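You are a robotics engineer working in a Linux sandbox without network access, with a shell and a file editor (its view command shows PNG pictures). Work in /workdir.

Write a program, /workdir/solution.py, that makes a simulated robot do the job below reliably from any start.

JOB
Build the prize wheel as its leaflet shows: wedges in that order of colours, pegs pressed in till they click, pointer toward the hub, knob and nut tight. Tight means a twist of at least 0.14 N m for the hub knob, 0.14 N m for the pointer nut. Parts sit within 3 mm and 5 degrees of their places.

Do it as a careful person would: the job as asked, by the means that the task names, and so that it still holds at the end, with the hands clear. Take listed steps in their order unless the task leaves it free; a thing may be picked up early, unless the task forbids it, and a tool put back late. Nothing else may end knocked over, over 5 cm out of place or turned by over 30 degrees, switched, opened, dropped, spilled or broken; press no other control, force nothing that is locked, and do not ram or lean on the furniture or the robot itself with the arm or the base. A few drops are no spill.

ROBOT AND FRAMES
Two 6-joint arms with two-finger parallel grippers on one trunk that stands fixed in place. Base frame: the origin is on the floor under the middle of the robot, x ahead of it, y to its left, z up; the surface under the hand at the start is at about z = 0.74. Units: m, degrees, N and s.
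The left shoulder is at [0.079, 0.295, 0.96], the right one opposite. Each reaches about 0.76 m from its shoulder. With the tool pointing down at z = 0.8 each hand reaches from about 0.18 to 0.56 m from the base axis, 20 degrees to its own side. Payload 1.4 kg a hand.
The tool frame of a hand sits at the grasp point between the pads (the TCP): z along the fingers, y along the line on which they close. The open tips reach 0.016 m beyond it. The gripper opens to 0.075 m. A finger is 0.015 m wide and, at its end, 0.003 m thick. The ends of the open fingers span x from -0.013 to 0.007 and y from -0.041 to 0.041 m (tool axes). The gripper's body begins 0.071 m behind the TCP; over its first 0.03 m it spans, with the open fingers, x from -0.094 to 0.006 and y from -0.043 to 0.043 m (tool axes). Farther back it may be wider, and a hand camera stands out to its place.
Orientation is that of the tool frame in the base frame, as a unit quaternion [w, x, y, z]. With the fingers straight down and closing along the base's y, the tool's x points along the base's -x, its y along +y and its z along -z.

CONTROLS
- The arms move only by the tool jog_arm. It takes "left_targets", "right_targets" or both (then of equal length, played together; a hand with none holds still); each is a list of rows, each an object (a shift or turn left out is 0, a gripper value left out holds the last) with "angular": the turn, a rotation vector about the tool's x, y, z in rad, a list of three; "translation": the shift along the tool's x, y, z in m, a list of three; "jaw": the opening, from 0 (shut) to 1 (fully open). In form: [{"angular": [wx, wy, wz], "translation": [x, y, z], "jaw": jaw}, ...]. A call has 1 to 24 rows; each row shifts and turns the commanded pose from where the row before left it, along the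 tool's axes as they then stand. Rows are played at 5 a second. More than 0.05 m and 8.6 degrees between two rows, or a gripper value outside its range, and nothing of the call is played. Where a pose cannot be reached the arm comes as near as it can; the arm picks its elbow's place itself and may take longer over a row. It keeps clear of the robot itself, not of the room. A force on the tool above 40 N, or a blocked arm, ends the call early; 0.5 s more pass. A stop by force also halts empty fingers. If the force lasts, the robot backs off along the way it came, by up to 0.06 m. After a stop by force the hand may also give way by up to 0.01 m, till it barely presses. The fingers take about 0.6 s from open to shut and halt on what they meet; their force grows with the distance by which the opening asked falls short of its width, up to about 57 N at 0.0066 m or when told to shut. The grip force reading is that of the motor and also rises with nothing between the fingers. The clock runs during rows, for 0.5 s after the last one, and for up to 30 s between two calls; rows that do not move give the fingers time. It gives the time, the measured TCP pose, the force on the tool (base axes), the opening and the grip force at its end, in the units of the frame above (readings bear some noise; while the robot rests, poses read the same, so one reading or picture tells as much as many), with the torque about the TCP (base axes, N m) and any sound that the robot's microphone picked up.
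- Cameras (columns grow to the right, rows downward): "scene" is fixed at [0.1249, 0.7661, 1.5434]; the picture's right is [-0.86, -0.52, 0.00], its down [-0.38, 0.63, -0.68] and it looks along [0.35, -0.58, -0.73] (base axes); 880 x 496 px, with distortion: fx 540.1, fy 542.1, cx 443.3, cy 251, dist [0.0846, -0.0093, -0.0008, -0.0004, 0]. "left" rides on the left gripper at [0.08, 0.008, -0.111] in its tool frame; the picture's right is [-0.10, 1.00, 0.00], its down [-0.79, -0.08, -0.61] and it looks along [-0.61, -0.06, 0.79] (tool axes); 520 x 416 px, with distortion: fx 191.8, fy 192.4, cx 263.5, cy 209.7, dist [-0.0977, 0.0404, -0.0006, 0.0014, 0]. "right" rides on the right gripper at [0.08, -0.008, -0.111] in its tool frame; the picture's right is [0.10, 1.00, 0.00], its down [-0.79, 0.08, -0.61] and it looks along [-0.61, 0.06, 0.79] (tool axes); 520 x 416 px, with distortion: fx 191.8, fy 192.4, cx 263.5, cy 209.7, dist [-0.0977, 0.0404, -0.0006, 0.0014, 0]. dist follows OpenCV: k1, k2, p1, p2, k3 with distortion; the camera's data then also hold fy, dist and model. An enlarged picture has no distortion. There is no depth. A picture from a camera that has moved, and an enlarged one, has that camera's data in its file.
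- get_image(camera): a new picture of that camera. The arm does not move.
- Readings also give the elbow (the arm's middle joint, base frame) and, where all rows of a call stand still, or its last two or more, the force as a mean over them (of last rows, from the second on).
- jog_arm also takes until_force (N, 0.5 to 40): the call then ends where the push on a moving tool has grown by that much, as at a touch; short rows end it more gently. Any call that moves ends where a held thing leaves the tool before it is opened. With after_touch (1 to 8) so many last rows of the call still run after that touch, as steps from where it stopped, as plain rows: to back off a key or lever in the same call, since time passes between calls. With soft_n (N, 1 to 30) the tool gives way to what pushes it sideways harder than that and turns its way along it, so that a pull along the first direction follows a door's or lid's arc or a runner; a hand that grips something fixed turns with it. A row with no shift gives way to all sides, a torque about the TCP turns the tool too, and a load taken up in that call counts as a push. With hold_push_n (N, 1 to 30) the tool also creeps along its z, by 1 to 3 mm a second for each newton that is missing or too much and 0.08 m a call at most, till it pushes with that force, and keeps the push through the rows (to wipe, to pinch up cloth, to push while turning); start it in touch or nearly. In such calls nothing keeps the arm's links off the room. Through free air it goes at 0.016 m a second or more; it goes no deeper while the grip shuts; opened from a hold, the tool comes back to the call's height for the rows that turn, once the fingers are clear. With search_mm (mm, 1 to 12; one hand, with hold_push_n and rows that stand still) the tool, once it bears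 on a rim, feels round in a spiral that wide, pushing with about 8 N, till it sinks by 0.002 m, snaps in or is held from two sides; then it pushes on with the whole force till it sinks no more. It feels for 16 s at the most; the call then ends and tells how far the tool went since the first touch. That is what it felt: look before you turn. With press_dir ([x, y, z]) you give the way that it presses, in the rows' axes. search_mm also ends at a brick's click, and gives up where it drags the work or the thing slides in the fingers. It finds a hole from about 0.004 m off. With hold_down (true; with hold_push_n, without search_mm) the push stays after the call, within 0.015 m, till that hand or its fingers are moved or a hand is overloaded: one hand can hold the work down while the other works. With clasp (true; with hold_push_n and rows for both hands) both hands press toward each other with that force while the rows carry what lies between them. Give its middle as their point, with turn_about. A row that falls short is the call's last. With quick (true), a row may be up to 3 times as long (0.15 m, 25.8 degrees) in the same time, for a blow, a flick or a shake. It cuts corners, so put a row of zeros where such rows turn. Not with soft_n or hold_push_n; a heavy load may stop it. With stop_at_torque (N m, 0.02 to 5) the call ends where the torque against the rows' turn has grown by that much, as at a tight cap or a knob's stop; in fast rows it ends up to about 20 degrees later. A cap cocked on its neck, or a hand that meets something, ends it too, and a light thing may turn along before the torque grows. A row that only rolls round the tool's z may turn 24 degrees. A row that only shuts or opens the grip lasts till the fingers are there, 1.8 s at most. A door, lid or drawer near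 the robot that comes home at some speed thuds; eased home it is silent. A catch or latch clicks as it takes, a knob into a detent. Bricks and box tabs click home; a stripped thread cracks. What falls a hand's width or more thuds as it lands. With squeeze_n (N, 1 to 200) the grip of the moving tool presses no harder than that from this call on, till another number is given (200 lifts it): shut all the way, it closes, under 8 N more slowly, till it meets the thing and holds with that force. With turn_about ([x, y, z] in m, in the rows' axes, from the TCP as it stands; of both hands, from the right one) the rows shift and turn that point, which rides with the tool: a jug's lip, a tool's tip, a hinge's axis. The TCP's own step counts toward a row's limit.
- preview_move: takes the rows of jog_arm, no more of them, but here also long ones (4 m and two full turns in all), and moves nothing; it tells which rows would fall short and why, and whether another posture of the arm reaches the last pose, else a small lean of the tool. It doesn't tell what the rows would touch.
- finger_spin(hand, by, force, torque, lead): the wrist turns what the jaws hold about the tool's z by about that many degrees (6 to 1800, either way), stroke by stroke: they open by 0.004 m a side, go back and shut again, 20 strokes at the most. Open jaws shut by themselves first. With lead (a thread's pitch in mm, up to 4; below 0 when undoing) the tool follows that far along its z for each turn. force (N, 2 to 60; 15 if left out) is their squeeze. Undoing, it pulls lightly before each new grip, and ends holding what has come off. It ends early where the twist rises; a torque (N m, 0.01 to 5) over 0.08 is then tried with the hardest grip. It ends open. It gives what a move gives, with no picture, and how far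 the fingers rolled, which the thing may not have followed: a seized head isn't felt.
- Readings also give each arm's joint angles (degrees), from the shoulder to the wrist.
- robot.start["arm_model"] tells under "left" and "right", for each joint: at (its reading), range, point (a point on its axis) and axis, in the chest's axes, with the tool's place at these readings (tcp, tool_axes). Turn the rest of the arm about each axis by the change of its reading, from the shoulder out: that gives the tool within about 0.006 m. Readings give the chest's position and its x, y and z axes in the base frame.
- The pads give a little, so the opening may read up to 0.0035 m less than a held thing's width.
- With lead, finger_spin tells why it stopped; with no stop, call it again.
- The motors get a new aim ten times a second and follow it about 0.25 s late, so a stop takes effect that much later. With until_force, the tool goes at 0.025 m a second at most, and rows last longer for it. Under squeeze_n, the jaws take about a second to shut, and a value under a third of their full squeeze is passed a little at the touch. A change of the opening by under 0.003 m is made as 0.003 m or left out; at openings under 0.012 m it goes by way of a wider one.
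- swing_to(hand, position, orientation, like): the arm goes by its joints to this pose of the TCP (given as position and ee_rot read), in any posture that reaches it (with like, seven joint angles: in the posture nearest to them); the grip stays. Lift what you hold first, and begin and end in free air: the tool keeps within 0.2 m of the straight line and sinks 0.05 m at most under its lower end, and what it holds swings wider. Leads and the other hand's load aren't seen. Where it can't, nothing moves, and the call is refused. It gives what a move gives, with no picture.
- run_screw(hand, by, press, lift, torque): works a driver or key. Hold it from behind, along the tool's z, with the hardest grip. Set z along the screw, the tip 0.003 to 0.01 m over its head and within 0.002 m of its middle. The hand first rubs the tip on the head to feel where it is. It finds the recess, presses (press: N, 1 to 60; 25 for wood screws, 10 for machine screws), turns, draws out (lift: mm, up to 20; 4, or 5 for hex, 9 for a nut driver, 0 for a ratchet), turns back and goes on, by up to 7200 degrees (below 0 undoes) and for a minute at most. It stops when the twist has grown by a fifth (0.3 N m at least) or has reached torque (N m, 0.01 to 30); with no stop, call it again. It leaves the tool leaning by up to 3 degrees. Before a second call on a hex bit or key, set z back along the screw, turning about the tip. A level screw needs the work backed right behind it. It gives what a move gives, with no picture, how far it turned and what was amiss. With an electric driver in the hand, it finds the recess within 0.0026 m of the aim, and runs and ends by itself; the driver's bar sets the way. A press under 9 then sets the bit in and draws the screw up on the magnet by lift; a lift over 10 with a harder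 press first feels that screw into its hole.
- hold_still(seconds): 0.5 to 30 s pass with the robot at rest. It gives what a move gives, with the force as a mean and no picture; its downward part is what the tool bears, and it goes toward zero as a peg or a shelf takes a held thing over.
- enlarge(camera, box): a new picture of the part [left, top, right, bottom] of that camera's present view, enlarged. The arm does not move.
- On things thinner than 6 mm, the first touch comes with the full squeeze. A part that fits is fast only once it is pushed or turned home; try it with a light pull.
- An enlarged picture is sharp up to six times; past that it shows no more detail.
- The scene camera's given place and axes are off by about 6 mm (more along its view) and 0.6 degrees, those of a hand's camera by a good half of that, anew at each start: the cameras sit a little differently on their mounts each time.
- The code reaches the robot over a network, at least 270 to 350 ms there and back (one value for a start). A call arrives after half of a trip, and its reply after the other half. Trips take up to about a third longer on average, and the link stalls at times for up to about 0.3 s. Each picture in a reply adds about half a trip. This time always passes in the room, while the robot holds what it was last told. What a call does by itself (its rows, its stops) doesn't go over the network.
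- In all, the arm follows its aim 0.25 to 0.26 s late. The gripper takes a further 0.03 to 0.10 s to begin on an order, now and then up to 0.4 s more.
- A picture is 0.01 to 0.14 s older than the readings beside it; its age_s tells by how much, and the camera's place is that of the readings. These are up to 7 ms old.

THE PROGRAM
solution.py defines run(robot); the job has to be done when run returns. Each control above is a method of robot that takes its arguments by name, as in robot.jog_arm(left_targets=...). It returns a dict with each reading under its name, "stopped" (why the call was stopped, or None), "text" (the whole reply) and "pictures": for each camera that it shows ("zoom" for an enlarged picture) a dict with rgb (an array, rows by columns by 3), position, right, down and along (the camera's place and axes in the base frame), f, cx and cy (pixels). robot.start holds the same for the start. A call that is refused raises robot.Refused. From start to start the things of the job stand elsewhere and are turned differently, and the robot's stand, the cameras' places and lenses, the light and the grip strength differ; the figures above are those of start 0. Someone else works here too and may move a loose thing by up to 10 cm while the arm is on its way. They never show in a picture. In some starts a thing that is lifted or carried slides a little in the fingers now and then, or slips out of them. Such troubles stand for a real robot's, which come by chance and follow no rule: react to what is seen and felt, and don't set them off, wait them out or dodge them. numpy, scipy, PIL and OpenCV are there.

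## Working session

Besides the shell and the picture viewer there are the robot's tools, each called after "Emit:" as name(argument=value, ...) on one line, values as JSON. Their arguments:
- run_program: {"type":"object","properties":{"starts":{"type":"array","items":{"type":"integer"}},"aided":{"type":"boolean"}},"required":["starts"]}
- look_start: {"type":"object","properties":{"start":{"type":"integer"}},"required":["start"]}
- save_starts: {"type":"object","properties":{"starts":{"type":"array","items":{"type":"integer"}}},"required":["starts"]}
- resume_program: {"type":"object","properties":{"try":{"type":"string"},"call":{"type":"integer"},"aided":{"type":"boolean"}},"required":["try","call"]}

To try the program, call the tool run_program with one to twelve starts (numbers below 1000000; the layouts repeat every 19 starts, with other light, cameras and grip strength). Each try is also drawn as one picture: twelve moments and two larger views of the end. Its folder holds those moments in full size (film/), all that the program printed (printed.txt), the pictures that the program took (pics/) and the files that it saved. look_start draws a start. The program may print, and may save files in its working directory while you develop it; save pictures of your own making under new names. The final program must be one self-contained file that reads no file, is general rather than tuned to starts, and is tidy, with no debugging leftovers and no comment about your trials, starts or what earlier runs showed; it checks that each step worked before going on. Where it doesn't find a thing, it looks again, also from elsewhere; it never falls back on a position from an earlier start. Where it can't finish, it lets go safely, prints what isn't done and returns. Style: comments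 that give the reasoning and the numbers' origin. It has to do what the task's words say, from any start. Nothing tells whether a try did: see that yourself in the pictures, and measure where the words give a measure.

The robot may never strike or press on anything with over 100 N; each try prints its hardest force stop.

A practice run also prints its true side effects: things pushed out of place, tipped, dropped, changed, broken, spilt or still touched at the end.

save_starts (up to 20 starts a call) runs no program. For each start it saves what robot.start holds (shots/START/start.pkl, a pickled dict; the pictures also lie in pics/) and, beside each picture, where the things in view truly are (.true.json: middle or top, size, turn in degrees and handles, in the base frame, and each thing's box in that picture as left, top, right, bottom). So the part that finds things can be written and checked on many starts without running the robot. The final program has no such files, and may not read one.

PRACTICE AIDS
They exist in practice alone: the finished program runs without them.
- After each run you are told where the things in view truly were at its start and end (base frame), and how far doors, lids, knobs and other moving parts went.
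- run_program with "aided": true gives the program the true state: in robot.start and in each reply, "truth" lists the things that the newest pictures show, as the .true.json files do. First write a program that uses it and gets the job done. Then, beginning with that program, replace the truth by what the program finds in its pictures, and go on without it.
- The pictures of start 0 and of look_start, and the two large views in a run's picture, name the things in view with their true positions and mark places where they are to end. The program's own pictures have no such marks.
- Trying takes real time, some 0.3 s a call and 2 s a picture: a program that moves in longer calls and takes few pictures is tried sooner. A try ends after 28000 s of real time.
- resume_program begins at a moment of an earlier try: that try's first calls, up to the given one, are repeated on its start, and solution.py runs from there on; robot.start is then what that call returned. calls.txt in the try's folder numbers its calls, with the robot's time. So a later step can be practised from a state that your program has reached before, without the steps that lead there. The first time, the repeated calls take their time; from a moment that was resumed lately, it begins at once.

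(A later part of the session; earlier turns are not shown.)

View /tmp/b0.png

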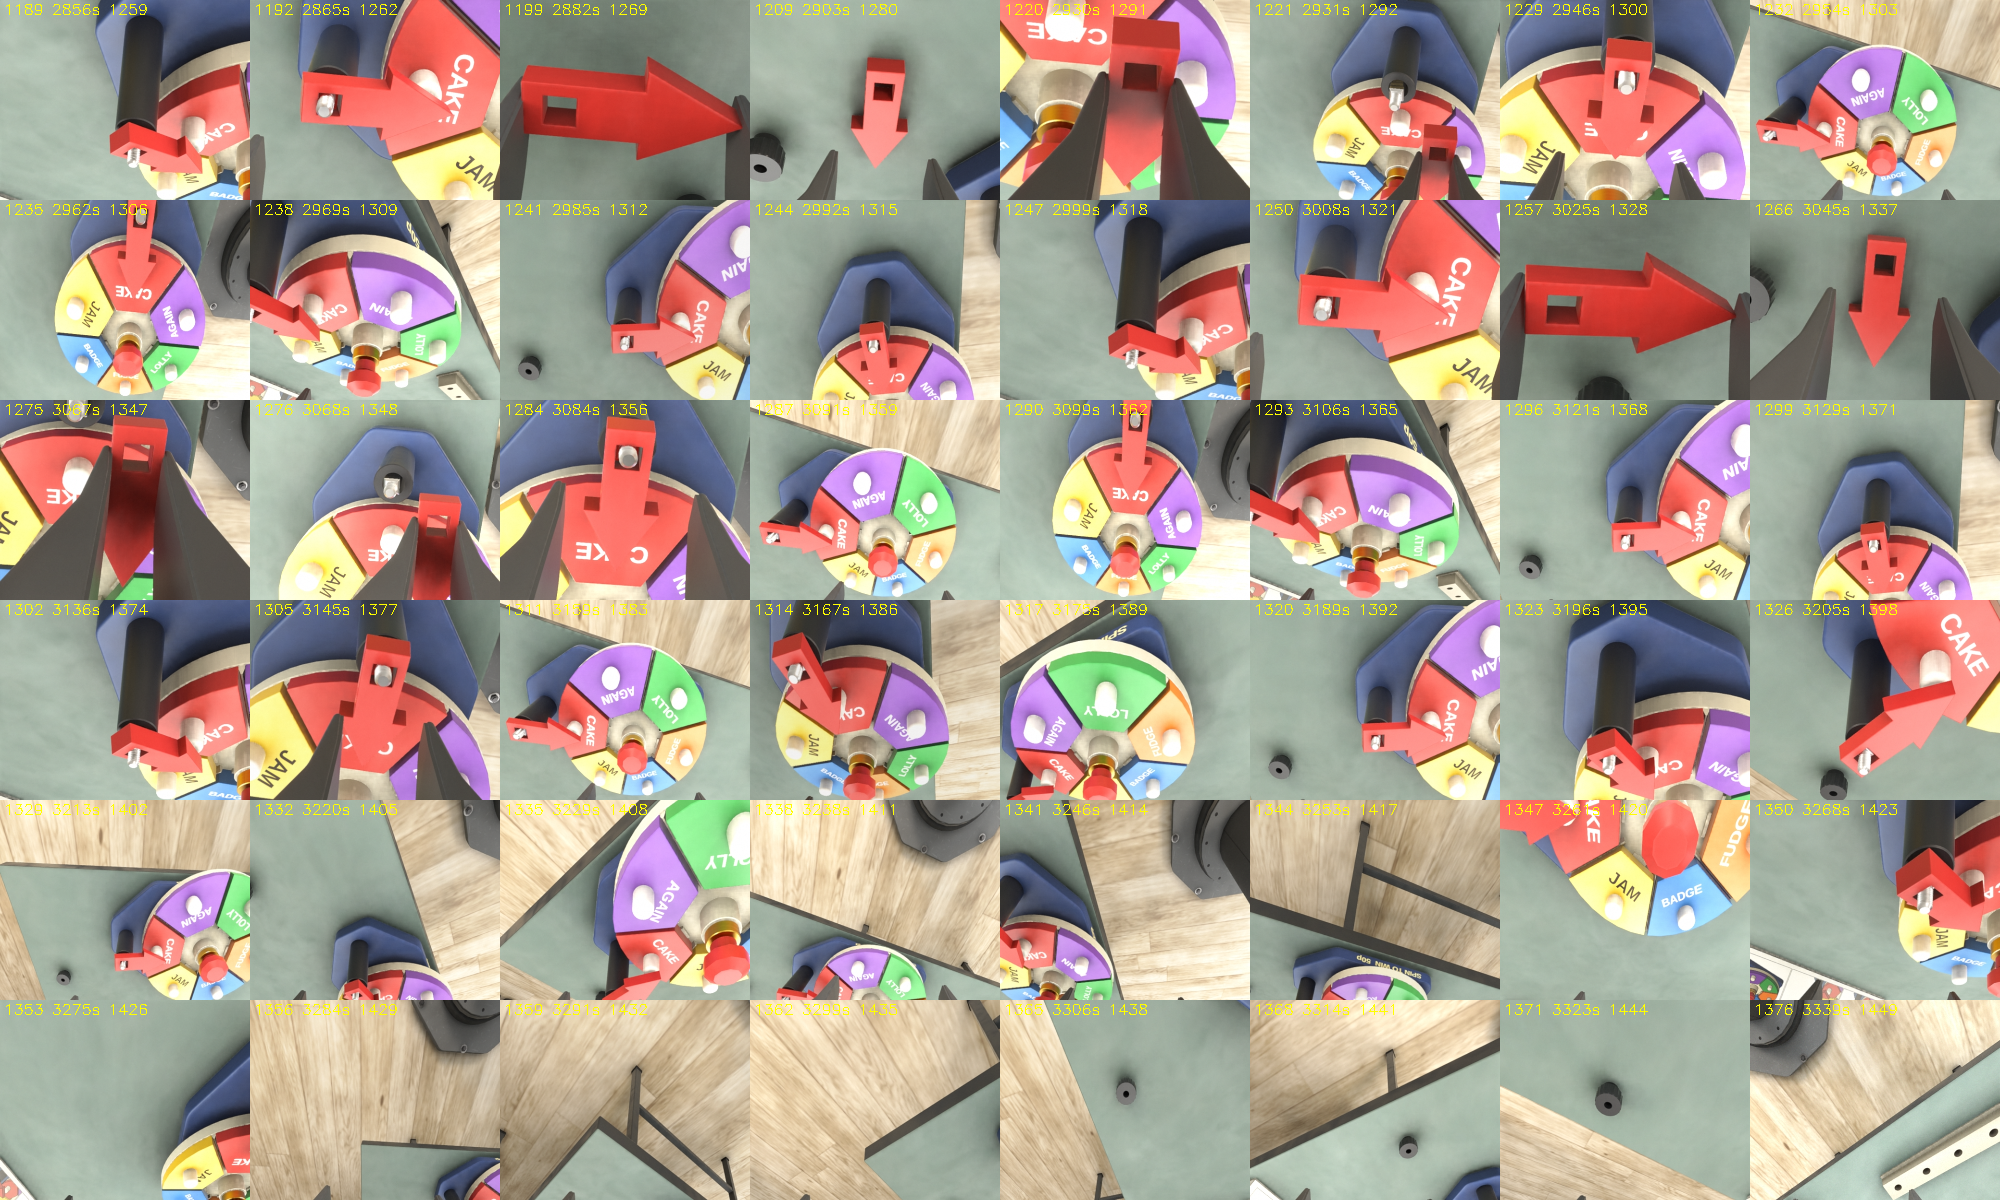

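```bash
cd /workdir; cat dev/src/78_review.py; cat dev/src/75_fitting.py
```

```text
# ---------------------------------------------------------------------------------------------
# Looking the assembly over
# ---------------------------------------------------------------------------------------------

# A part under one that sits right sits right too, and is mostly hidden.
COVERS = {BEARING: DISC, DISC: WEDGE, COLLAR: KNOB, POST: POINTER, POINTER: NUT}
ON_ROD = (POST, POINTER, NUT)


def is_off(part, pose):
    """Whether a part that is seen at this pose is out of its seat. The pictures err by up to 2 mm;
    a peg that has not clicked stands 8 mm proud, and a wedge on a rib 5 mm."""
    if part.shape is WEDGE:    # its peg will draw it in
        moves = carry(pose, WEDGE.corners) - carry(part.pose, WEDGE.corners)
        return moves[:, 2].max() > 2.8 * MM or length(moves).max() > 5 * MM
    return length(place_of(pose) - place_of(part.pose)) > (4 if part.shape is PEG else 2.5) * MM


def relocate(bench, views, parts, guesses, doubt):
    """Finds the stand or the wheel again, within doubt millimetres of where it was. A guess is a
    turn and its uncertainty, in degrees."""
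    shape, start, finds = joined(parts), flattened(parts[0].pose, bench.height_of(parts[0])), []
    screens = [(part.shape, part.pose) for part in bench.assembly() if part not in parts]
    for angle, yaw in guesses:
        spread = spread_of(0.2, yaw, doubt, 0.5)
        pose, _, quality = fit_to_views(views, shape, start @ turn(2, angle * DEG), spread, screens)
        finds.append((quality - 0.003 * yaw, quality, pose))    # a wide search meets more edges by chance
        if quality > 0.55:
            break
    _, quality, pose = max(finds, key=lambda find: find[0])
    note('relocate', parts[0].name, quality, difference(pose, parts[0].pose)[:3] / DEG, difference(pose, parts[0].pose)[3:] / MM)  # dev
    if quality < 0.28:
        if len(bench.assembly()) == 1:
            bench.stand.lose()
        raise Trouble(f"the {parts[0].name} is not where it was")
    bench.move_on_axle(parts, pose)


def match_colours(bench, views):
    """The wheel's edges look alike at six turns; the colours tell which one it stands at."""
    wheel, poses = bench.wheel(), bench.disc.pose @ turn(2, np.arange(6) * 60 * DEG)
    wedges = [(part, inverse(bench.disc.pose) @ part.pose) for part in wheel if part.shape is WEDGE]
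    fits = [sum(colour_fit(views, WEDGE, pose @ seat, part.colour) for part, seat in wedges) for pose in poses]
    bench.move_together(wheel, poses[np.argmax(fits)])


def refit(bench, views, part, pose, spread):
    """Where a part on the stand is seen near this pose, and how sure that is (1: barely enough)."""
    screens = [(other.shape, other.pose) for other in bench.assembly() if other is not part]
    seen, _, quality = fit_to_views(views, part.shape, pose, spread, screens)
    merit = quality * colour_fit(views, part.shape, seen, part.colour)
    note('inspect', part.name, quality, merit, difference(seen, pose)[:3] / DEG, difference(seen, pose)[3:] / MM)  # dev
    return seen, merit / (0.3 if part.shape is PEG else 0.2)    # the white lettering on a wedge reaches 0.16 as a peg


def inspect(bench, views, part):
    """Takes back what the pictures do not bear out of a part that is thought to be in its place."""
    spread = spread_of(3, 4, 2, 3) if part.shape is WEDGE or not part.done else spread_of(1, 4, 1, 4)
    pose, merit = refit(bench, views, part, part.pose, spread)
    pinned = part.shape is WEDGE and any(other.shape is PEG and apart(place_of(other.pose), place_of(part.pose)) < 0.02
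                                         for other in bench.wheel())
    if merit < 1:
        if not part.fast and not pinned and part.strokes < 7:    # a full turn of thread holds
            part.lose()
    elif part.shape in (PEG, KNOB, NUT):
        if not part.fast or pose[2, 3] - part.pose[2, 3] > 4 * MM:
            part.pose, part.fast = pose, False
    elif is_off(part, pose) and not pinned:
        part.pose, part.fitted = pose, False


def look_in_seats(bench, views, part):
    """A missing part may have dropped into its place, or nearly."""
    seats = bench.seats(part)[0][::1 if part.shape is WEDGE else len(SPINS)]
    guesses = [(0, 3), (10, 5), (14, 14)] if part.shape is PEG else [(0, 3), (6, 6)]    # height and doubt of the lean
    finds = [(*refit(bench, views, part, shift(z=height * MM) @ seat, spread_of(lean, 4, 2, 2.5)), seat)
             for seat in seats for height, lean in guesses]
    pose, merit, part.pose = max(finds, key=lambda find: find[1])
    if merit < 1.2:
        part.pose = None
    elif part.shape in (PEG, KNOB, NUT):
        part.pose, part.fitted = pose, True
    elif is_off(part, pose):
        part.pose, part.rest = pose, part.rests[0]
    else:
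        part.fitted = True


def review(bench, views, on_rod):
    """Checks the parts round the axle, or those on the rod, in pictures that were aimed at them."""
    if on_rod:    # the pictures' own error is taken out first
        relocate(bench, views, bench.fixed(), [(0, 0.3), (0, 10)], 1.5)
    else:
        if bench.disc.fitted:
            relocate(bench, views, bench.wheel(), [(0, 12), (30, 12)], 6)
            match_colours(bench, views)
        guesses = [(0, 1)] + [(angle, 12) for angle in (0, 40, -40, 80, -80)]
        relocate(bench, views, bench.fixed(), guesses, 0.7 if bench.disc.fitted else 6)
    shapes = {part.shape for part in bench.assembly()}
    for part in bench.assembly()[1:]:
        if (part.shape in ON_ROD) == on_rod and COVERS.get(part.shape) not in shapes:
            inspect(bench, views, part)
    for part in bench.due():
        if (part.shape in ON_ROD) == on_rod and part.pose is None:
            look_in_seats(bench, views, part)
# ---------------------------------------------------------------------------------------------
# Fitting the parts
# ---------------------------------------------------------------------------------------------

# Twists as the wrist reads them, which is up to 0.1 N m too much for its own friction.
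CLUTCH = 0.23    # squeeze times width while running down: the fingers slip before the stand turns
SEATED = 0.17    # a free thread reads 0.14 at the most
TIGHT = 0.30     # well over the 0.14 that is asked for
RUN_DOWN = 40    # strokes that leave less than half a turn of the 7 mm of thread


class Fitter(Hands):

    def sight_wheel(self):
        self.sight(self.bench.wheel(), place_of(self.bench.stand.pose) + 0.045 * UP, np.array([0.08, 0.08, 0.03]), 4)

    def sight_seat(self, part, entry):
        """A last look, from the hand that will do the work, at what the part goes onto."""
        bench = self.bench
        if part.shape in (WEDGE, PEG, COLLAR, KNOB):
            self.sight_wheel()
        elif part.shape is DISC:
            self.sight(bench.fixed(), place_of(bench.stand.pose) + 0.045 * UP, np.array([0.08, 0.08, 0.03]), 1)
        else:
            self.sight(bench.fixed(), entry, 0.035, 1)

    def lay_wedge(self, goal, entry):
        """The ribs leave no play at the seat, but they flare: down farther out, then in toward the hub."""
        arm, outside, to_tool = self.arm, goal @ shift(3 * MM), inverse(self.load.pose)
        arm.glide(shift(z=entry + 4 * MM) @ outside @ to_tool)
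        arm.settle(shift(z=entry + 4 * MM) @ outside @ to_tool, 1 * MM)
        if self.lower(outside) > 2.5 * MM:
            return False
        arm.glide(shift(z=-1 * MM) @ goal @ shift(-5 * MM) @ to_tool, 2 * MM)
        note('wedge in', difference(self.arm.pose @ self.load.pose, goal) * 1000)  # dev
        return True

    def slip_on(self, goal, entry):
        if not self.probe(goal, entry, 4 * MM):
            return False
        return self.lower(goal) < 2.5 * MM

    def plant_peg(self, goal, entry):
        """A loose wedge may have slid outward: the peg goes into its hole there, and takes it home."""
        wedge = min((part for part in self.bench.wheel() if part.shape is WEDGE),
                    key=lambda part: apart(place_of(part.pose), place_of(goal)))
        outward, spread = wedge.pose[:3, 0], spread_of(0.3, 1.5, 0.4, 0.3)
        spread[3:, 3:] += np.outer(outward, outward) * (2 * MM) ** 2
        hole = place_of(self.spot(wedge, spread)[0])
        if not self.probe(shift(*(hole - place_of(goal))[:2]) @ goal, entry, 4 * MM):
            return False
        # Its thin tip is in; let go before the shank has followed, it may topple.
        return self.lower(shift(*((PEG_PROUD - 0.5 * MM) * UP - 1.5 * MM * outward)) @ goal) < 4.5 * MM

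    def start_thread(self, goal, entry):
        """Knob and nut sink only 2 mm before they meet the thread; after one stroke it holds them."""
        arm = self.arm
        if not self.probe(goal, entry, 1 * MM):
            return False
        arm.grip(0.0, 1.5 * CLUTCH / self.load.width)
        arm.follow(shift(z=self.height_over(goal)) @ goal @ STROKE @ inverse(self.load.pose), 2)
        note('first stroke', (place_of(arm.pose @ self.load.pose) - place_of(goal)) / MM, arm.moment[2] * 1000)  # dev
        if self.comes_up():
            arm.grip(0.0, SQUEEZE)
            return False
        return True

    def hold_over(self, pose):
        """Brings the held part to where the camera sees both it and what it goes onto, which is under this pose."""
        arm, tool = self.arm, pose @ inverse(self.load.pose)
        if self.load.part.shape is not POINTER:
            return self.travel(tool)
        # The pointer would hide its stud. It comes in from the side, so the joints' play stays as it is in the picture.
        side = min((1, -1), key=lambda side: strain(arm, tool @ shift(y=side * 35 * MM), 0.0))
        self.travel(tool @ shift(y=side * 35 * MM))
        arm.glide(tool @ shift(y=side * 24 * MM), 4 * MM)

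    def fit(self, part, goal):
        """Brings the held part to its seat."""
        bench, entry = self.bench, self.bench.seats(part)[1]
        anchor = bench.disc if part.shape in (WEDGE, PEG) else bench.stand
        seat = inverse(anchor.pose) @ goal
        ways = {WEDGE: self.lay_wedge, PEG: self.plant_peg, KNOB: self.start_thread, NUT: self.start_thread}
        # A picture tells least about distance, so the last attempts aim a little nearer and farther.
        felt = 0.0
        for farther in (0.0, 0.0, -1.8 * MM, 1.8 * MM):
            self.hold_over(shift(z=entry + 0.025) @ anchor.pose @ seat)
            self.check_load()
            self.sight_seat(part, place_of(anchor.pose @ seat) + entry * UP)
            goal = anchor.pose @ seat
            away = unit(at_height(place_of(goal) - place_of(self.arm.pose @ self.arm.mount()), 0.0))
            if ways.get(part.shape, self.slip_on)(shift(*((felt + farther) * away)) @ goal, entry):
                break
            # On top of a shaft a part seems to sink by 1.3 mm. If less, the shaft is nearer along the line of sight.
            sunk = entry - self.height_over(goal)
            if part.shape not in ways and sunk < 4 * MM:
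                felt = np.clip(sunk - 1.3 * MM, -2.5 * MM, 2.5 * MM)
            self.arm.glide(shift(z=entry + 0.025 - self.height_over(goal)) @ self.arm.pose)
        else:
            raise Trouble(f"the {part.name} does not go in")
        part.fitted = True
        self.let_go(shift(z=self.height_over(goal) * (part.shape in (PEG, KNOB, NUT))) @ goal)
        self.confirm(part)

    def confirm(self, part):
        """One look at a part that was just left on the stand; a doubt calls for a look from all sides."""
        # A peg may lean until it is pressed; the pointer droops by 10 degrees until the nut is tight.
        loose = not part.done or part.shape is POINTER
        pose, merit = self.spot(part, spread_of(5 if loose else 2, 4, 1.5, 3))
        if merit < 0.42 or part.done and is_off(part, pose):
            self.unsure = True
        elif loose:
            part.pose = pose

    def hover_over(self, part, grips, costs):
        """Brings the best hand for it over a part on the stand. Returns the grip, its width and the gap."""
        side, grip = cheapest(costs)
        note('HOVER', part.name, SIDES[side], costs.min())  # dev
        if np.isinf(costs.min()):
            raise Trouble(f"no hand can get at the {part.name}")
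        self.use(self.arms[side])
        hold, width, pose = grips.tools[grip], grips.widths[grip], flattened(part.pose, part.pose[2, 3])
        gap = self.opening(pose @ hold, width, part)
        self.travel(shift(z=HOVER) @ pose @ hold, gap)
        return hold, width, gap

    def press(self, peg):
        """Takes a peg that stands in its hole by the head, and pushes it down until it clicks."""
        bench, disc = self.bench, self.bench.disc
        seat = inverse(disc.pose) @ bench.seat_under(peg)
        costs = grip_costs(self.arms, bench.obstacles([peg]), PEG_HEAD, (disc.pose @ seat)[None])[:, 0]
        hold, width, gap = self.hover_over(peg, PEG_HEAD, costs)
        arm = self.arm
        self.sight_wheel()
        pose, merit = self.spot(peg, spread_of(4, 1, 1.5, 2))
        if merit < 0.42:
            raise Trouble(f"the {peg.name} is not in its hole")
        # A peg that leans has its head off the hole. The fingers right it along their closing line;
        # of its lean across that line, the hand has to take account.
        seat, head = disc.pose @ seat, shift(z=0.03)
        self.reach_for(peg, shift(*(place_of(pose @ head) - place_of(seat @ head))) @ seat @ hold, gap)
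        self.close_on(peg, width, 200)
        closing = (seat @ hold)[:3, 1]
        lean = np.cross(UP, pose[:3, 2]) @ closing * closing
        home = nudged(seat @ head, np.r_[-0.7 * lean, 0, 0, 0]) @ inverse(head) @ hold
        note('lean', np.cross(UP, pose[:3, 2]) / DEG, lean / DEG, 'foot', (place_of(pose) - place_of(seat)) / MM)  # dev
        arm.heard, arm.tip, peg.pose = "", place_of(inverse(hold) @ head), seat
        proud = is_off(peg, pose)
        if proud and apart(place_of(pose), place_of(seat)) > 1.8 * MM:
            arm.glide(shift(z=PEG_PROUD + 2 * MM) @ home, 2 * MM)
        try:
            for push in (6, 14, 20, 25):    # a straight peg clicks at 15 to 19 N
                arm.glide(home, 3 * MM, push)
                note('push', push, difference(arm.pose, home)[3:] / MM, arm.force[2])  # dev
                if "snap" in arm.heard:
                    break
        finally:    # one that was down already has clicked before
            peg.fast = "snap" in arm.heard or not proud
            peg.pose, arm.tip = seat if peg.fast else pose, np.zeros(3)
        arm.glide(home, 3 * MM)
        arm.grip(gap)
        arm.glide(shift(z=HOVER) @ arm.pose)
        if not peg.fast:
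            raise Trouble(f"the {peg.name} did not click")
        self.sight_wheel()
        self.confirm(peg)

    def tighten(self, part):
        """Twists a seated knob or nut with the hardest grip; whether it reached the end of its thread."""
        arm, axis = self.arm, upright(place_of(part.pose))
        arm.grip(0.0)
        start, twists = arm.pose, []
        # The wrist gives 0.17 N m a degree. The push keeps the stand from turning along.
        for angle in np.arange(0, 45) * DEG:
            q = arm.chain.joints(axis @ turn(2, -angle) @ inverse(axis) @ start)
            arm.send([arm.aim(q + arm.give(10), np.eye(6)[5])])
            twists.append(arm.moment[2])
            twist = np.median(twists[-5:])    # single readings are off by up to 0.2 N m
            if len(twists) > 6 and not SEATED - 0.03 < twist < TIGHT:
                break
        note('tighten', np.array(twists) * 100)  # dev
        arm.send([arm.aim(arm.joints)])
        return twist >= TIGHT

    def screw(self, part):
        """Runs a knob or nut that has caught its thread some way down; at its seat, tightens it."""
        bench = self.bench
        part.pose = shift(z=3 * MM) @ bench.seats(part)[0][0]    # halfway down the thread
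        costs = stroke_costs(self.arms, bench.obstacles([part]), part.rest.firm, part.pose[None])[:, 0]
        hold, width, gap = self.hover_over(part, part.rest.firm, costs)
        arm = self.arm
        self.sight_seat(part, place_of(part.pose))
        tools = shift(z=3 * MM) @ bench.seats(part)[0][0] @ STROKE @ hold
        self.reach_for(part, tools[0], gap)
        # The stand creeps under the strokes, so they are made in spells with a new look before each.
        may_be_down = part.strokes > 0
        for _ in range(RUN_DOWN // 2):
            if may_be_down:
                part.fast = self.tighten(part)
                self.return_stroke(tools, gap)
                if part.fast:
                    break
            self.close_on(part, width, CLUTCH / width)
            part.strokes += 1
            arm.follow(tools)
            # The slim nut slips in the fingers at a twist that hardly shows; near the end, each stroke is checked.
            may_be_down = arm.moment[2] > SEATED or part.strokes >= RUN_DOWN
            note('stroke', part.strokes, (place_of(arm.pose) - place_of(tools[-1])) / MM, 'gap', arm.gap / MM, 'Mz %.0f' % (arm.moment[2] * 1000), level=1 + (not may_be_down))  # dev
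            self.return_stroke(tools, gap)
        arm.glide(shift(z=HOVER) @ arm.pose)
        if part.fast:
            for clamped in [part] + [bench.parts["pointer"]] * (part.shape is NUT):
                clamped.pose = bench.seats(clamped)[0][0]
            self.sight_seat(part, place_of(part.pose))
            self.confirm(part)
        elif part.strokes > RUN_DOWN + 10:
            raise Trouble(f"the {part.name} does not tighten")

    def return_stroke(self, tools, gap):
        """With open fingers, from wherever on the stroke the hand is, back to its beginning."""
        arm = self.arm
        arm.grip(gap)
        arm.follow(tools[max(np.argmin([length(difference(tool, arm.pose)[:3]) for tool in tools]), 1)::-1])
        if length(place_of(arm.pose) - place_of(tools[0])) > 3.5 * MM:
            arm.settle(tools[0], 1.5 * MM)

    def turn_wheel(self, angle):
        """Turns the wheel by its hub or, once the collar is on that, by a peg."""
        bench, disc = self.bench, self.bench.disc
        wheel, options = bench.wheel(), []
        by_hub = not bench.parts["collar"].fitted
        grips = disc.rest.firm if by_hub else PEG_HEAD
        # A long turn is made in shares; the more of them, the dearer.
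        for shares in range(1, int(abs(angle) / (45 * DEG)) + 2):
            path = turn(2, np.linspace(0, angle / shares, int(abs(angle) / shares / (15 * DEG)) + 2))
            for handle in [disc] if by_hub else [part for part in wheel if part.shape is PEG]:
                way = disc.pose @ path @ inverse(disc.pose) @ handle.pose
                costs = np.maximum(grip_costs(self.arms, bench.obstacles(wheel), grips, way).max(1),
                                   grip_costs(self.arms, bench.obstacles([handle]), grips, way[:1])[:, 0])
                options.append((costs.min() + shares, costs, shares, path, handle))
        _, costs, shares, path, handle = min(options, key=lambda option: option[0])
        note('TURN', angle / DEG, shares)  # dev
        hold, width, _ = self.hover_over(handle, grips, costs)
        self.sight_wheel()
        self.slide(wheel, handle, inverse(disc.pose) @ handle.pose @ hold, width, (disc.pose @ path)[1:])
        self.sight_wheel()
        if shares > 1:
            self.turn_wheel(angle * (1 - 1 / shares))
```

```bash
cd /workdir; cat dev/src/55_bench.py dev/src/45_fit.py; sed -n 18,48p dev/src/70_hands.py; python3 - <<'E'
import cv2,numpy as np,json,glob,os
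d='runs/064_start303/'
calls=[l.split() for l in open(d+'calls.txt') if l.split() and l.split()[0].isdigit()]
pc=[c for c in calls if c[3] in('enlarge','get_image')]
fs=sorted(glob.glob(d+'pics/*.png'),key=lambda f:int(os.path.basename(f).split('_')[0]))[3:]
sel=[(c,f) for c,f in zip(pc,fs) if float(c[1])<2850][-40:]
ims=[]
for c,f in sel:
    im=cv2.resize(cv2.imread(f),(250,200)); cv2.putText(im,'%s %ds %s'%(c[0],float(c[1]),os.path.basename(f)[:4]),(3,14),0,.5,(0,0,0),3);cv2.putText(im,'%s %ds %s'%(c[0],float(c[1]),os.path.basename(f)[:4]),(3,14),0,.5,(0,255,255),1); ims.append(im)
ch=ims
cv2.imwrite('/tmp/c.png',np.vstack([np.hstack(ch[i:i+8]) for i in range(0,len(ch),8)]))
E
```

```text
# ---------------------------------------------------------------------------------------------
# What stands in the way, as heights over the table
# ---------------------------------------------------------------------------------------------

def patches(mask):
    """The mask without its specks and its small holes."""
    mask = np.pad(scipy.ndimage.binary_opening(mask, iterations=3), 9, "edge")
    return scipy.ndimage.binary_closing(mask, np.ones((3, 3)), iterations=5)[9:-9, 9:-9]


def table_and_fixtures(pictures, parts):
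    """Which cells are table, and how high the things on it are that do not belong to the kit."""
    shares = colour_shares(pictures, 0.0, parts)
    bare = scipy.ndimage.binary_opening(shares[0] > 0.5, iterations=2)
    blobs = scipy.ndimage.label(bare)[0]
    bare = blobs == np.bincount(blobs[bare]).argmax()
    # The top is a rectangle; its near edge gives the direction.
    columns = np.nonzero(bare.sum(0) > 25)[0]
    edge = CELLS[bare.argmax(0)[columns], columns]
    along_x, along_y = cv2.fitLine(np.float32(edge / MM), cv2.DIST_L1, 0, 0.01, 0.001)[:2, 0]
    depth, side = CELLS @ [1, -along_x / along_y], CELLS @ [along_x / along_y, 1]
    front = np.median(edge @ [1, -along_x / along_y])
    left, right = np.percentile(side[bare], [99.8, 0.2])
    inside = np.minimum(depth - front, np.minimum(left - side, side - right))
    # The rack hides some table behind it, but only its own plan is covered at the height of its top too.
    # What is black there is a deep shadow.
    top = np.delete(colour_shares(pictures, RACK_TOP, parts), COLOURS.index("black"), 0)
    covered = np.minimum(shares[1:].sum(0), top[1:].sum(0)) * (inside > 8 * MM)
    solid, faint = patches(covered > 0.7), patches(covered > 0.35)
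    # The one wide thing within reach is the leaflet, which stands behind the kit and leans back by
    # 37 degrees. In the shade, its paper passes for table in some views.
    core = solid & (scipy.ndimage.distance_transform_edt(faint) * CELL > 40 * MM) & (CELLS[..., 0] > 0.55)
    wide = faint & grown(core, 80 * MM)
    solid |= scipy.ndimage.binary_erosion(wide, border_value=1)
    run = np.cumsum(solid, 0)
    run = (run - np.maximum.accumulate(run * ~solid, 0)) * CELL
    heights = np.float32(solid * np.where(wide, np.minimum(6 * MM + 1.45 * run, 0.3), RACK_TOP + 1 * MM))
    heights[CELLS[..., 0] < 0.19] = 0.17    # the plate that carries the arms
    return inside, heights


def skin(solids, spacing):
    """Points spread over the surfaces of these solids."""
    points = []
    for solid in solids:
        ends = zip(solid.corners.min(0), solid.corners.max(0))
        grid = np.stack(np.meshgrid(*(np.arange(low, high, spacing) for low, high in ends)), -1).reshape(-1, 3)
        depth = solid.distance(grid)
        points += [solid.corners, along_lines(solid.edges[:, 0], solid.edges[:, 1], spacing)[0],
                   grid[(depth < 1e-6) & (depth > -spacing)]]
    points = np.vstack(points)
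    return points[np.unique(np.rint(points / (0.6 * spacing)), axis=0, return_index=True)[1]]


@functools.lru_cache(maxsize=None)
def hand_skin(gap_mm):
    """Points on the hand, each with its rank: the farther from the tips, the more room it gets."""
    solids = hand_shape(gap_mm).solids
    groups = skin(solids[:2], 3 * MM), skin(solids[2:8], 6 * MM), skin(solids[8:] + HAND_BACK, 12 * MM)
    return np.vstack(groups), np.repeat([0, 1, 2], list(map(len, groups)))


class Obstacles:
    """Whatever is clear of these heights can also go straight up."""

    # Room beside and under the hand, by ease and by rank. The last is for travelling, when the soft
    # wrist trails the other joints by up to 15 mm.
    ROOM = np.array([(2, 0.5), (4, 1.5), (8, 4.5), (14, 11), (25, 20)]) * MM
    LAYER = np.array([(0, 1, 2), (1, 2, 3), (4, 4, 4)])

    def __init__(self, fixtures, parts):
        self.heights = np.max([fixtures] + [plan_of(part.shape, part.pose) for part in parts], axis=0)
        self.layers = np.array([grown(self.heights, beside) + under for beside, under in self.ROOM])

    def clears(self, tools, gap, ease=0, load=None):
        """For each tool pose, whether the hand is clear. ease: 0 barely, 1 well, 2 for travelling."""
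        points, rank = hand_skin(2 * round(gap / 2 / MM))
        if load is not None:
            points, rank = np.vstack([points, load]), np.r_[rank, np.zeros(len(load), int)]
        places = carry(tools, points)
        return (places[..., 2] > self.layers[(self.LAYER[ease, rank], *cell_of(places))]).all(-1)
# ---------------------------------------------------------------------------------------------
# Fitting a shape to the edges in a picture
# ---------------------------------------------------------------------------------------------

EDGE_DIRECTIONS = 8
Sighting = collections.namedtuple("Sighting", "pose information quality")


def edge_strength(across, along):
    """From 0 to 1; slopes count only as far as they run across the line."""
    slope = np.maximum(length(across) - length(along), 0)
    return slope ** 2 / (slope ** 2 + 0.12 ** 2)


def sample(image, pixels):
    pixels = pixels.astype(np.float32)
    return cv2.remap(image, pixels[..., 0], pixels[..., 1], cv2.INTER_LINEAR)


def drawn_lines(picture, shape, pose, screens):
    """Where the shape's lines fall in the picture, their normals there, and how they move with it.

    screens are the (shape, pose) pairs that may stand in the way.
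    """
    eye = place_of(picture.pose)
    points, directions = shape.visible_outline(carry(inverse(pose), eye[None])[0])
    points, directions = carry(pose, points), directions @ pose[:3, :3].T
    keep = picture.shows(picture.project(points), 4)
    for other, other_pose in screens:
        back = inverse(other_pose)
        keep[keep] = ~other.hides(carry(back, points[keep]), carry(back, eye[None])[0], 0.3 * MM)
    points, directions = points[keep], directions[keep]
    pixels = picture.project(points)
    slope = np.stack([picture.project(points + 1e-5 * axis) - pixels for axis in np.eye(3)], -1) / 1e-5
    normals = unit(np.einsum("nij,nj->ni", slope, directions))[:, ::-1] * [1, -1]
    motion = np.concatenate([-slope @ cross_matrix(points - place_of(pose)), slope], -1)
    return pixels, normals, motion


def rough_matches(slopes, pixels, normals, motion, root, scale):
    """The few best of many poses drawn from the prior, as steps from its middle."""
    draws = np.random.default_rng(0).uniform(-2.5, 2.5, (3000, 6)) * np.linspace(0.3, 1, 3000)[:, None] ** 0.3
    steps = draws @ root.T
    some = slice(None, None, len(pixels) // 200 + 1)
    moves = (np.float32(steps) @ np.float32(motion[some]).reshape(-1, 6).T).reshape(len(steps), -1, 2)
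    blur = np.clip(0.12 * moves[::10].std(), 0.15 * MM * scale, 6)
    reach = np.abs(moves[::10]).max() + 2 * blur
    low, high = np.maximum(pixels.min(0) - reach, 0).astype(int), (pixels.max(0) + reach).astype(int) + 1
    gx, gy = (slope[low[1]:high[1], low[0]:high[0]] for slope in slopes)
    moved = moves + np.float32(pixels[some] - low)
    direction = np.rint(np.arctan2(normals[some, 1], normals[some, 0]) / np.pi * EDGE_DIRECTIONS)
    score = np.zeros(len(steps))
    for k in range(EDGE_DIRECTIONS):
        lines = direction % EDGE_DIRECTIONS == k
        if lines.any():
            c, s = np.float32([np.cos(k * np.pi / EDGE_DIRECTIONS), np.sin(k * np.pi / EDGE_DIRECTIONS)])
            strength = edge_strength(c * gx + s * gy, c * gy - s * gx)
            score += sample(cv2.GaussianBlur(strength, (0, 0), blur), moved[:, lines]).sum(1)
    best = []
    for _ in range(3):
        best.append(score.argmax())
        score[length(moves[:, ::7] - moves[best[-1], ::7]).mean(1) < 3 * blur] = -1
    return steps[best], blur


def edges_near(slopes, pixels, normals, reach):
    """Offsets and strengths of the edges along each normal; the strength is 0 but at a peak."""
    offsets = np.arange(-reach, reach + 1.0)
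    gx, gy = (sample(slope, pixels[:, None] + offsets[:, None] * normals[:, None]) for slope in slopes)
    c, s = normals.T[:, :, None, None]
    across = c * gx + s * gy
    size, strength = length(across), edge_strength(across, c * gy - s * gx)[:, 1:-1]
    before, here, after = size[:, :-2], size[:, 1:-1], size[:, 2:]
    peak = (here > before) & (here >= after)
    fine = 0.5 * (after - before) / np.maximum(2 * here - before - after, 1e-9)
    # Beside a strong edge, a faint one is mostly its shadow.
    share = here / np.maximum(cv2.dilate(here, np.ones((1, 9))), 1e-9)
    return offsets[1:-1] + fine * peak, strength * peak * share


def observe(picture, shape, pose, spread, screens=()):
    """Fits the shape near pose, which is uncertain by the covariance spread (turn, then shift).

    Returns the best pose, what the picture tells about it (an inverse covariance), and the share
    of the shape's visible lines that found an edge.
    """
    slopes = picture.slopes
    scale = picture.focal[0] / length(place_of(pose) - place_of(picture.pose))    # pixels per metre
    sharpness = max(0.2 * MM * scale, 0.7)
    pixels, normals, motion = drawn_lines(picture, shape, pose, screens)
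    best = Sighting(pose, np.zeros((6, 6)), 0.0)
    if len(pixels) < 20:
        return best
    starts, blur = rough_matches(slopes, pixels, normals, motion, np.linalg.cholesky(spread), scale)
    for step in starts:
        for width in np.geomspace(sharpness + 1.5 * blur, sharpness, 3):
            pixels, normals, motion = drawn_lines(picture, shape, nudged(pose, step), screens)
            if len(pixels) < 20:
                break
            offsets, strength = edges_near(slopes, pixels, normals, int(4 * width) + 2)
            rows, change = np.einsum("ni,nij->nj", normals, motion), np.zeros(6)
            for _ in range(5):
                pull = strength * np.exp(-0.5 * ((offsets - (rows @ change)[:, None]) / width) ** 2)
                found = pull.sum(1)
                # The errors of neighbouring points go together: all count as some thirty.
                weight = found / (found + 0.2) * min(30 / len(found), 1) / sharpness ** 2
                information = rows.T @ (rows * weight[:, None])
                target = rows.T @ (weight * (pull * offsets).sum(1) / np.maximum(found, 1e-9))
                change = np.linalg.solve(information + inverse(spread), target - np.linalg.solve(spread, step))
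            step = step + change
        else:
            quality = np.minimum(found, 1).mean()
            if quality > best.quality:
                best = Sighting(nudged(pose, step), information, quality)
    return best

class Hands:
    """Moves one arm at a time, while the other waits at its side."""

    def __init__(self, robot):
        self.arms = [Arm(robot, side) for side in SIDES]
        self.bench = Bench(self.arms)
        self.arm, self.load = self.arms[0], None
        self.shaken = False    # whether the hand is still where a mishap left it
        self.suspect = None    # the place of a mishap on the table, until it has been looked at
        self.unsure = False    # whether the assembly has to be looked over before the work goes on

    def park(self):
        self.travel(self.arm.berth, FULL_GAP)

    def use(self, arm):
        if arm is not self.arm:
            self.park()
            self.arm = arm

    @property
    def load_skin(self):
        return self.load and carry(self.load.pose, skin(self.load.part.shape.solids, 8 * MM))

    def travel(self, goal, gap=None):
        """Straight up as far as needed, across by the joints, and straight down to the goal."""
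        arm, obstacles, load = self.arm, self.bench.obstacles(), self.load_skin
        for ease, floor in itertools.product((2, 1, 0), np.arange(0.04, 0.27, 0.02)):
            ends = [shift(z=max(floor - pose[2, 3], 0)) @ pose for pose in (arm.pose, goal)]
            up = arm.line(arm.pose, ends[0], 30 * MM)
            down = arm.line(goal, ends[1], 30 * MM)[::-1]
```

View /tmp/c.png

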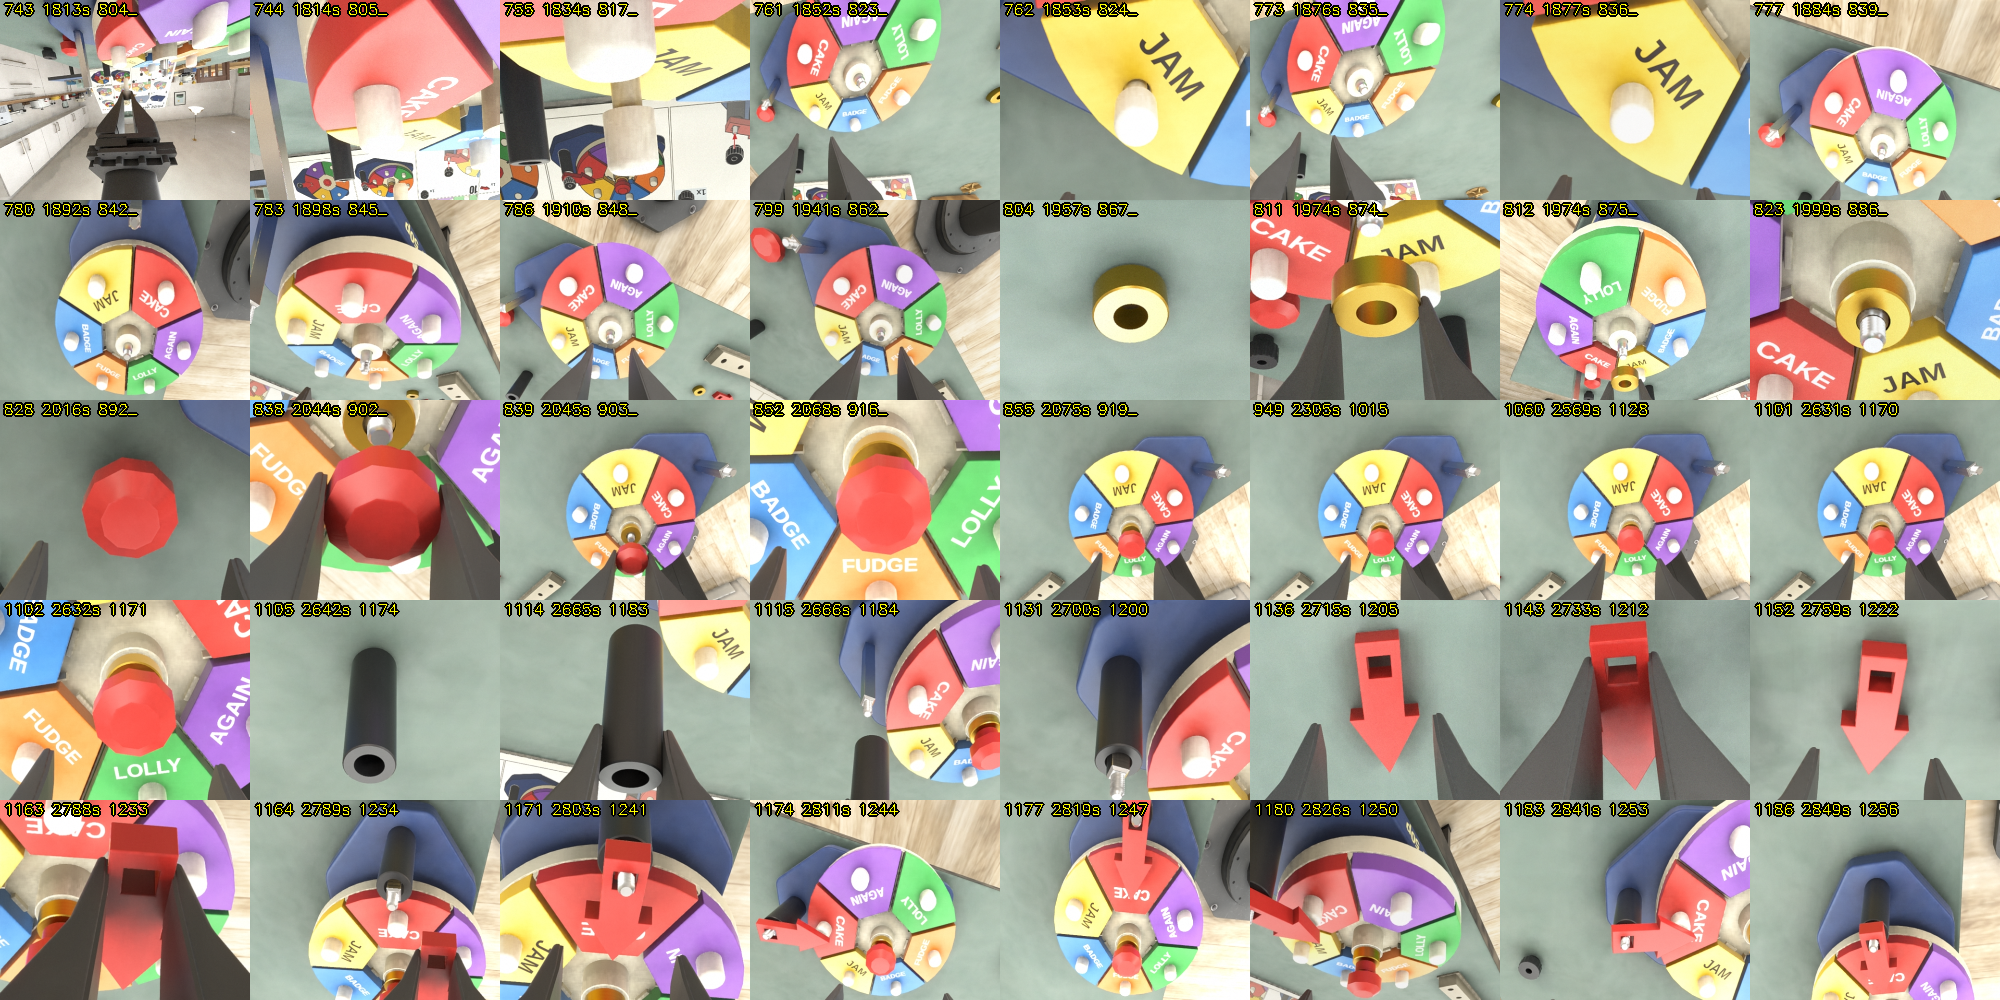

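```bash
cd /workdir; for r in runs/063_* runs/056_*; do echo -n "$(basename $r) "; grep "spot pointer" $r/log.txt | tail -1; grep "inspect pointer" $r/log.txt; done | cut -c1-130; grep -n "POINTER" dev/src/*.py | cut -c1-190; grep -n "def spread_of" -A6 dev/src/*.py;  grep -n "def fit_to_views" -A32 dev/src/*.py
```

```text
063_start100 #1088 spot pointer q 0.88 merit 0.51 [-10.5 -0.1 -0.0] [-0.9 1.5 1.7]
063_start101 #1124 spot pointer q 0.76 merit 0.38 [-9.8 -1.6 -0.1] [0.6 -0.5 0.9]
#1142 inspect pointer 0.60 0.41 [-9.0 -1.5 0.3] [0.9 0.3 -0.1]
063_start102 #1032 spot pointer q 0.71 merit 0.65 [-10.3 0.8 0.0] [-1.4 0.8 4.0]
#1052 inspect pointer 0.58 0.37 [-9.4 1.0 -0.1] [-0.3 0.1 1.6]
063_start103 #1163 spot pointer q 0.77 merit 0.38 [-10.0 -2.0 -0.2] [0.3 -0.4 1.5]
#1128 inspect pointer 0.46 0.31 [-4.1 -1.3 3.1] [2.2 0.5 -1.9]
#1181 inspect pointer 0.45 0.31 [-3.8 -1.4 3.1] [1.5 0.4 -0.9]
063_start110 #1042 spot pointer q 0.75 merit 0.68 [-11.4 -0.8 0.1] [-0.9 0.3 3.9]
#1063 inspect pointer 0.41 0.27 [-1.9 0.6 3.6] [1.3 -0.2 -0.9]
063_start130 #1101 spot pointer q 0.74 merit 0.62 [-10.4 -0.0 -0.3] [-0.9 0.1 3.6]
#1119 inspect pointer 0.44 0.36 [-8.7 -0.2 0.4] [0.5 -0.1 2.0]
063_start131 #1200 spot pointer q 0.81 merit 0.46 [-9.9 -1.3 -0.2] [-0.2 0.1 1.1]
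063_start132 #1215 spot pointer q 0.79 merit 0.75 [-10.0 1.4 -0.3] [-0.6 0.8 3.0]
#1235 inspect pointer 0.59 0.38 [-9.1 1.3 0.2] [-0.0 0.1 1.6]
063_start134 #1001 spot pointer q 0.80 merit 0.44 [-10.5 1.2 -0.2] [-0.7 1.4 1.2]
063_start137 #1055 spot pointer q 0.78 merit 0.63 [-9.9 -1.8 0.1] [-0.4 -0.0 2.9]
#1073 inspect pointer 0.67 0.54 [-9.2 -1.2 -0.3] [-0.2 0.0 1.3]
063_start155 #1057 spot pointer q 0.87 merit 0.78 [-10.3 0.7 -2.0] [-0.8 -0.3 3.4]
#1077 inspect pointer 0.44 0.27 [-6.9 0.7 0.6] [-0.0 0.0 0.6]
063_start171 #1098 spot pointer q 0.82 merit 0.63 [-9.1 -1.2 -0.6] [-0.9 0.1 2.6]
#1116 inspect pointer 0.61 0.48 [-9.3 -1.5 -0.5] [-0.1 -0.3 1.3]
056_start105 #1253 spot pointer q 0.75 merit 0.63 [-10.0 -2.9 -1.7] [-0.7 0.1 3.2]
#1271 inspect pointer 0.29 0.23 [-0.7 -0.4 2.4] [0.4 0.7 -0.5]
056_start106 #1095 spot pointer q 0.80 merit 0.72 [-10.4 0.6 -0.0] [-0.2 -0.3 2.9]
#1115 inspect pointer 0.58 0.40 [-9.6 0.9 0.1] [0.5 -0.2 1.5]
056_start107 #1029 spot pointer q 0.84 merit 0.75 [-9.3 -0.4 -0.6] [-0.1 -0.2 2.2]
056_start108 #1116 spot pointer q 0.74 merit 0.61 [-9.3 -2.9 -1.3] [-1.1 -0.2 2.2]
056_start109 #1127 spot pointer q 0.74 merit 0.52 [-7.8 3.4 -0.9] [-0.4 0.4 3.7]
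#1145 inspect pointer 0.60 0.47 [-9.6 0.6 0.3] [0.6 -0.5 0.9]
056_start133 #1069 spot pointer q 0.78 merit 0.57 [-8.5 1.0 0.2] [-0.1 0.9 2.6]
#1087 inspect pointer 0.37 0.29 [-3.3 0.2 2.7] [1.0 0.4 0.6]
056_start135 056_start136 #1044 spot pointer q 0.84 merit 0.76 [-10.5 1.8 -1.4] [0.3 -0.2 3.9]
#1064 inspect pointer 0.41 0.25 [-6.6 2.2 1.1] [0.2 -0.2 0.9]
056_start142 #1148 spot pointer q 0.71 merit 0.62 [-9.5 -1.3 -1.4] [-0.7 -0.2 2.6]
#1166 inspect pointer 0.44 0.29 [-2.7 -0.1 3.0] [0.7 0.1 -0.9]
056_start152 056_start154 #1105 spot pointer q 0.78 merit 0.39 [-10.0 1.2 0.3] [0.7 0.9 1.4]
#1123 inspect pointer 0.37 0.22 [-5.2 1.3 1.0] [0.5 -0.1 0.6]
056_start161 #1187 spot pointer q 0.74 merit 0.63 [-10.2 -1.4 -0.2] [0.1 -0.2 2.4]
dev/src/42_parts.py:19:POINTER = Shape([Solid(mirrored([(-50, 0), (-22, 14)], 0, 10)), Solid(mirrored([(-23, 8.1), (10, 8.1)], 0, 10))],
dev/src/44_kinds.py:142:              Part("pointer", POINTER, "red", 360 * DEG, pointer),
dev/src/62_model.py:93:        return self.stand.pose @ shift(x, 0, z) @ (SPINS[:1] if part.shape is POINTER else SPINS), entry
dev/src/62_model.py:214:        finish = grip_costs(self.arms, None, part.rest.firm, goals[:1] if part.shape is POINTER else goals)
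dev/src/75_fitting.py:71:        if self.load.part.shape is not POINTER:
dev/src/75_fitting.py:108:        loose = not part.done or part.shape is POINTER
dev/src/78_review.py:6:COVERS = {BEARING: DISC, DISC: WEDGE, COLLAR: KNOB, POST: POINTER, POINTER: NUT}
dev/src/78_review.py:7:ON_ROD = (POST, POINTER, NUT)
dev/src/50_find.py:138:def spread_of(lean, yaw, level, height):
dev/src/50_find.py-139-    """Covariance of a pose from its uncertainties in degrees and millimetres."""
dev/src/50_find.py-140-    return np.diag(np.r_[lean * DEG, lean * DEG, yaw * DEG, level * MM, level * MM, height * MM] ** 2)
dev/src/50_find.py-141-
dev/src/50_find.py-142-
dev/src/50_find.py-143-def best_views(pictures, shape, pose, count):
dev/src/50_find.py-144-    """The pictures that show most of the shape, from different sides."""
dev/src/50_find.py:160:def fit_to_views(pictures, shape, pose, spread, screens=()):
dev/src/50_find.py-161-    """Pose and its covariance after a Kalman update by each picture, and their mean quality."""
dev/src/50_find.py-162-    wobble, qualities = spread_of(0.1, 0.1, 0.6, 0.6), []    # of a calibrated camera
dev/src/50_find.py-163-    for picture in pictures:
dev/src/50_find.py-164-        seen = observe(picture, shape, pose, spread + wobble, [(picture.hand, picture.tool), *screens])
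dev/src/50_find.py-165-        qualities.append(seen.quality)
dev/src/50_find.py-166-        if seen.quality > 0.3:
dev/src/50_find.py-167-            gain = spread @ inverse(spread + wobble)
dev/src/50_find.py-168-            left = inverse(seen.information + inverse(spread + wobble))
dev/src/50_find.py-169-            pose = nudged(pose, gain @ difference(seen.pose, pose))
dev/src/50_find.py-170-            spread = spread - gain @ (spread + wobble - left) @ gain.T
dev/src/50_find.py-171-    return pose, spread, np.mean(qualities) if qualities else 0.0
dev/src/50_find.py-172-
dev/src/50_find.py-173-
dev/src/50_find.py-174-def colour_fit(pictures, shape, pose, colour):
dev/src/50_find.py-175-    """From 0 to 1: how far this colour fills the shape in the pictures, and ends at its outline."""
dev/src/50_find.py-176-    counts = np.zeros((2, 2))
dev/src/50_find.py-177-    for picture in pictures:
dev/src/50_find.py-178-        # The bearing's bright steel is white where it faces up; its sides mirror the table.
dev/src/50_find.py-179-        mask = face = silhouette(picture, shape.solids, pose, 8 * MM if shape is BEARING else np.inf)
dev/src/50_find.py-180-        if shape is PEG and lean_of(pose) < 30 * DEG:    # its shank is hidden, its sides tinted by what it stands in
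dev/src/50_find.py-181-            face = silhouette(picture, shape.solids[1:], pose, 4 * MM)
dev/src/50_find.py-182-        reach = int(2 * MM * picture.focal[0] / length(place_of(pose) - place_of(picture.pose))) + 1
dev/src/50_find.py-183-        near, far = (cv2.dilate(mask, np.ones((3, 3)), iterations=k * reach) for k in (1, 2))
dev/src/50_find.py-184-        for count, zone in zip(counts, (face > 0, far > near)):
dev/src/50_find.py-185-            labels = picture.labels[zone]
dev/src/50_find.py-186-            count += (labels == COLOURS.index(colour)).sum(), (labels != UNSEEN).sum()
dev/src/50_find.py-187-    inside, outside = counts[:, 0] / np.maximum(counts[:, 1], 1)
dev/src/50_find.py-188-    return np.sqrt(inside) * (1 - outside)
dev/src/50_find.py-189-
dev/src/50_find.py-190-
dev/src/50_find.py-191-def is_taken(part, pose, others):
dev/src/50_find.py-192-    """Whether the part would lie in another one, or so near one of its colour that it may be the same."""
```

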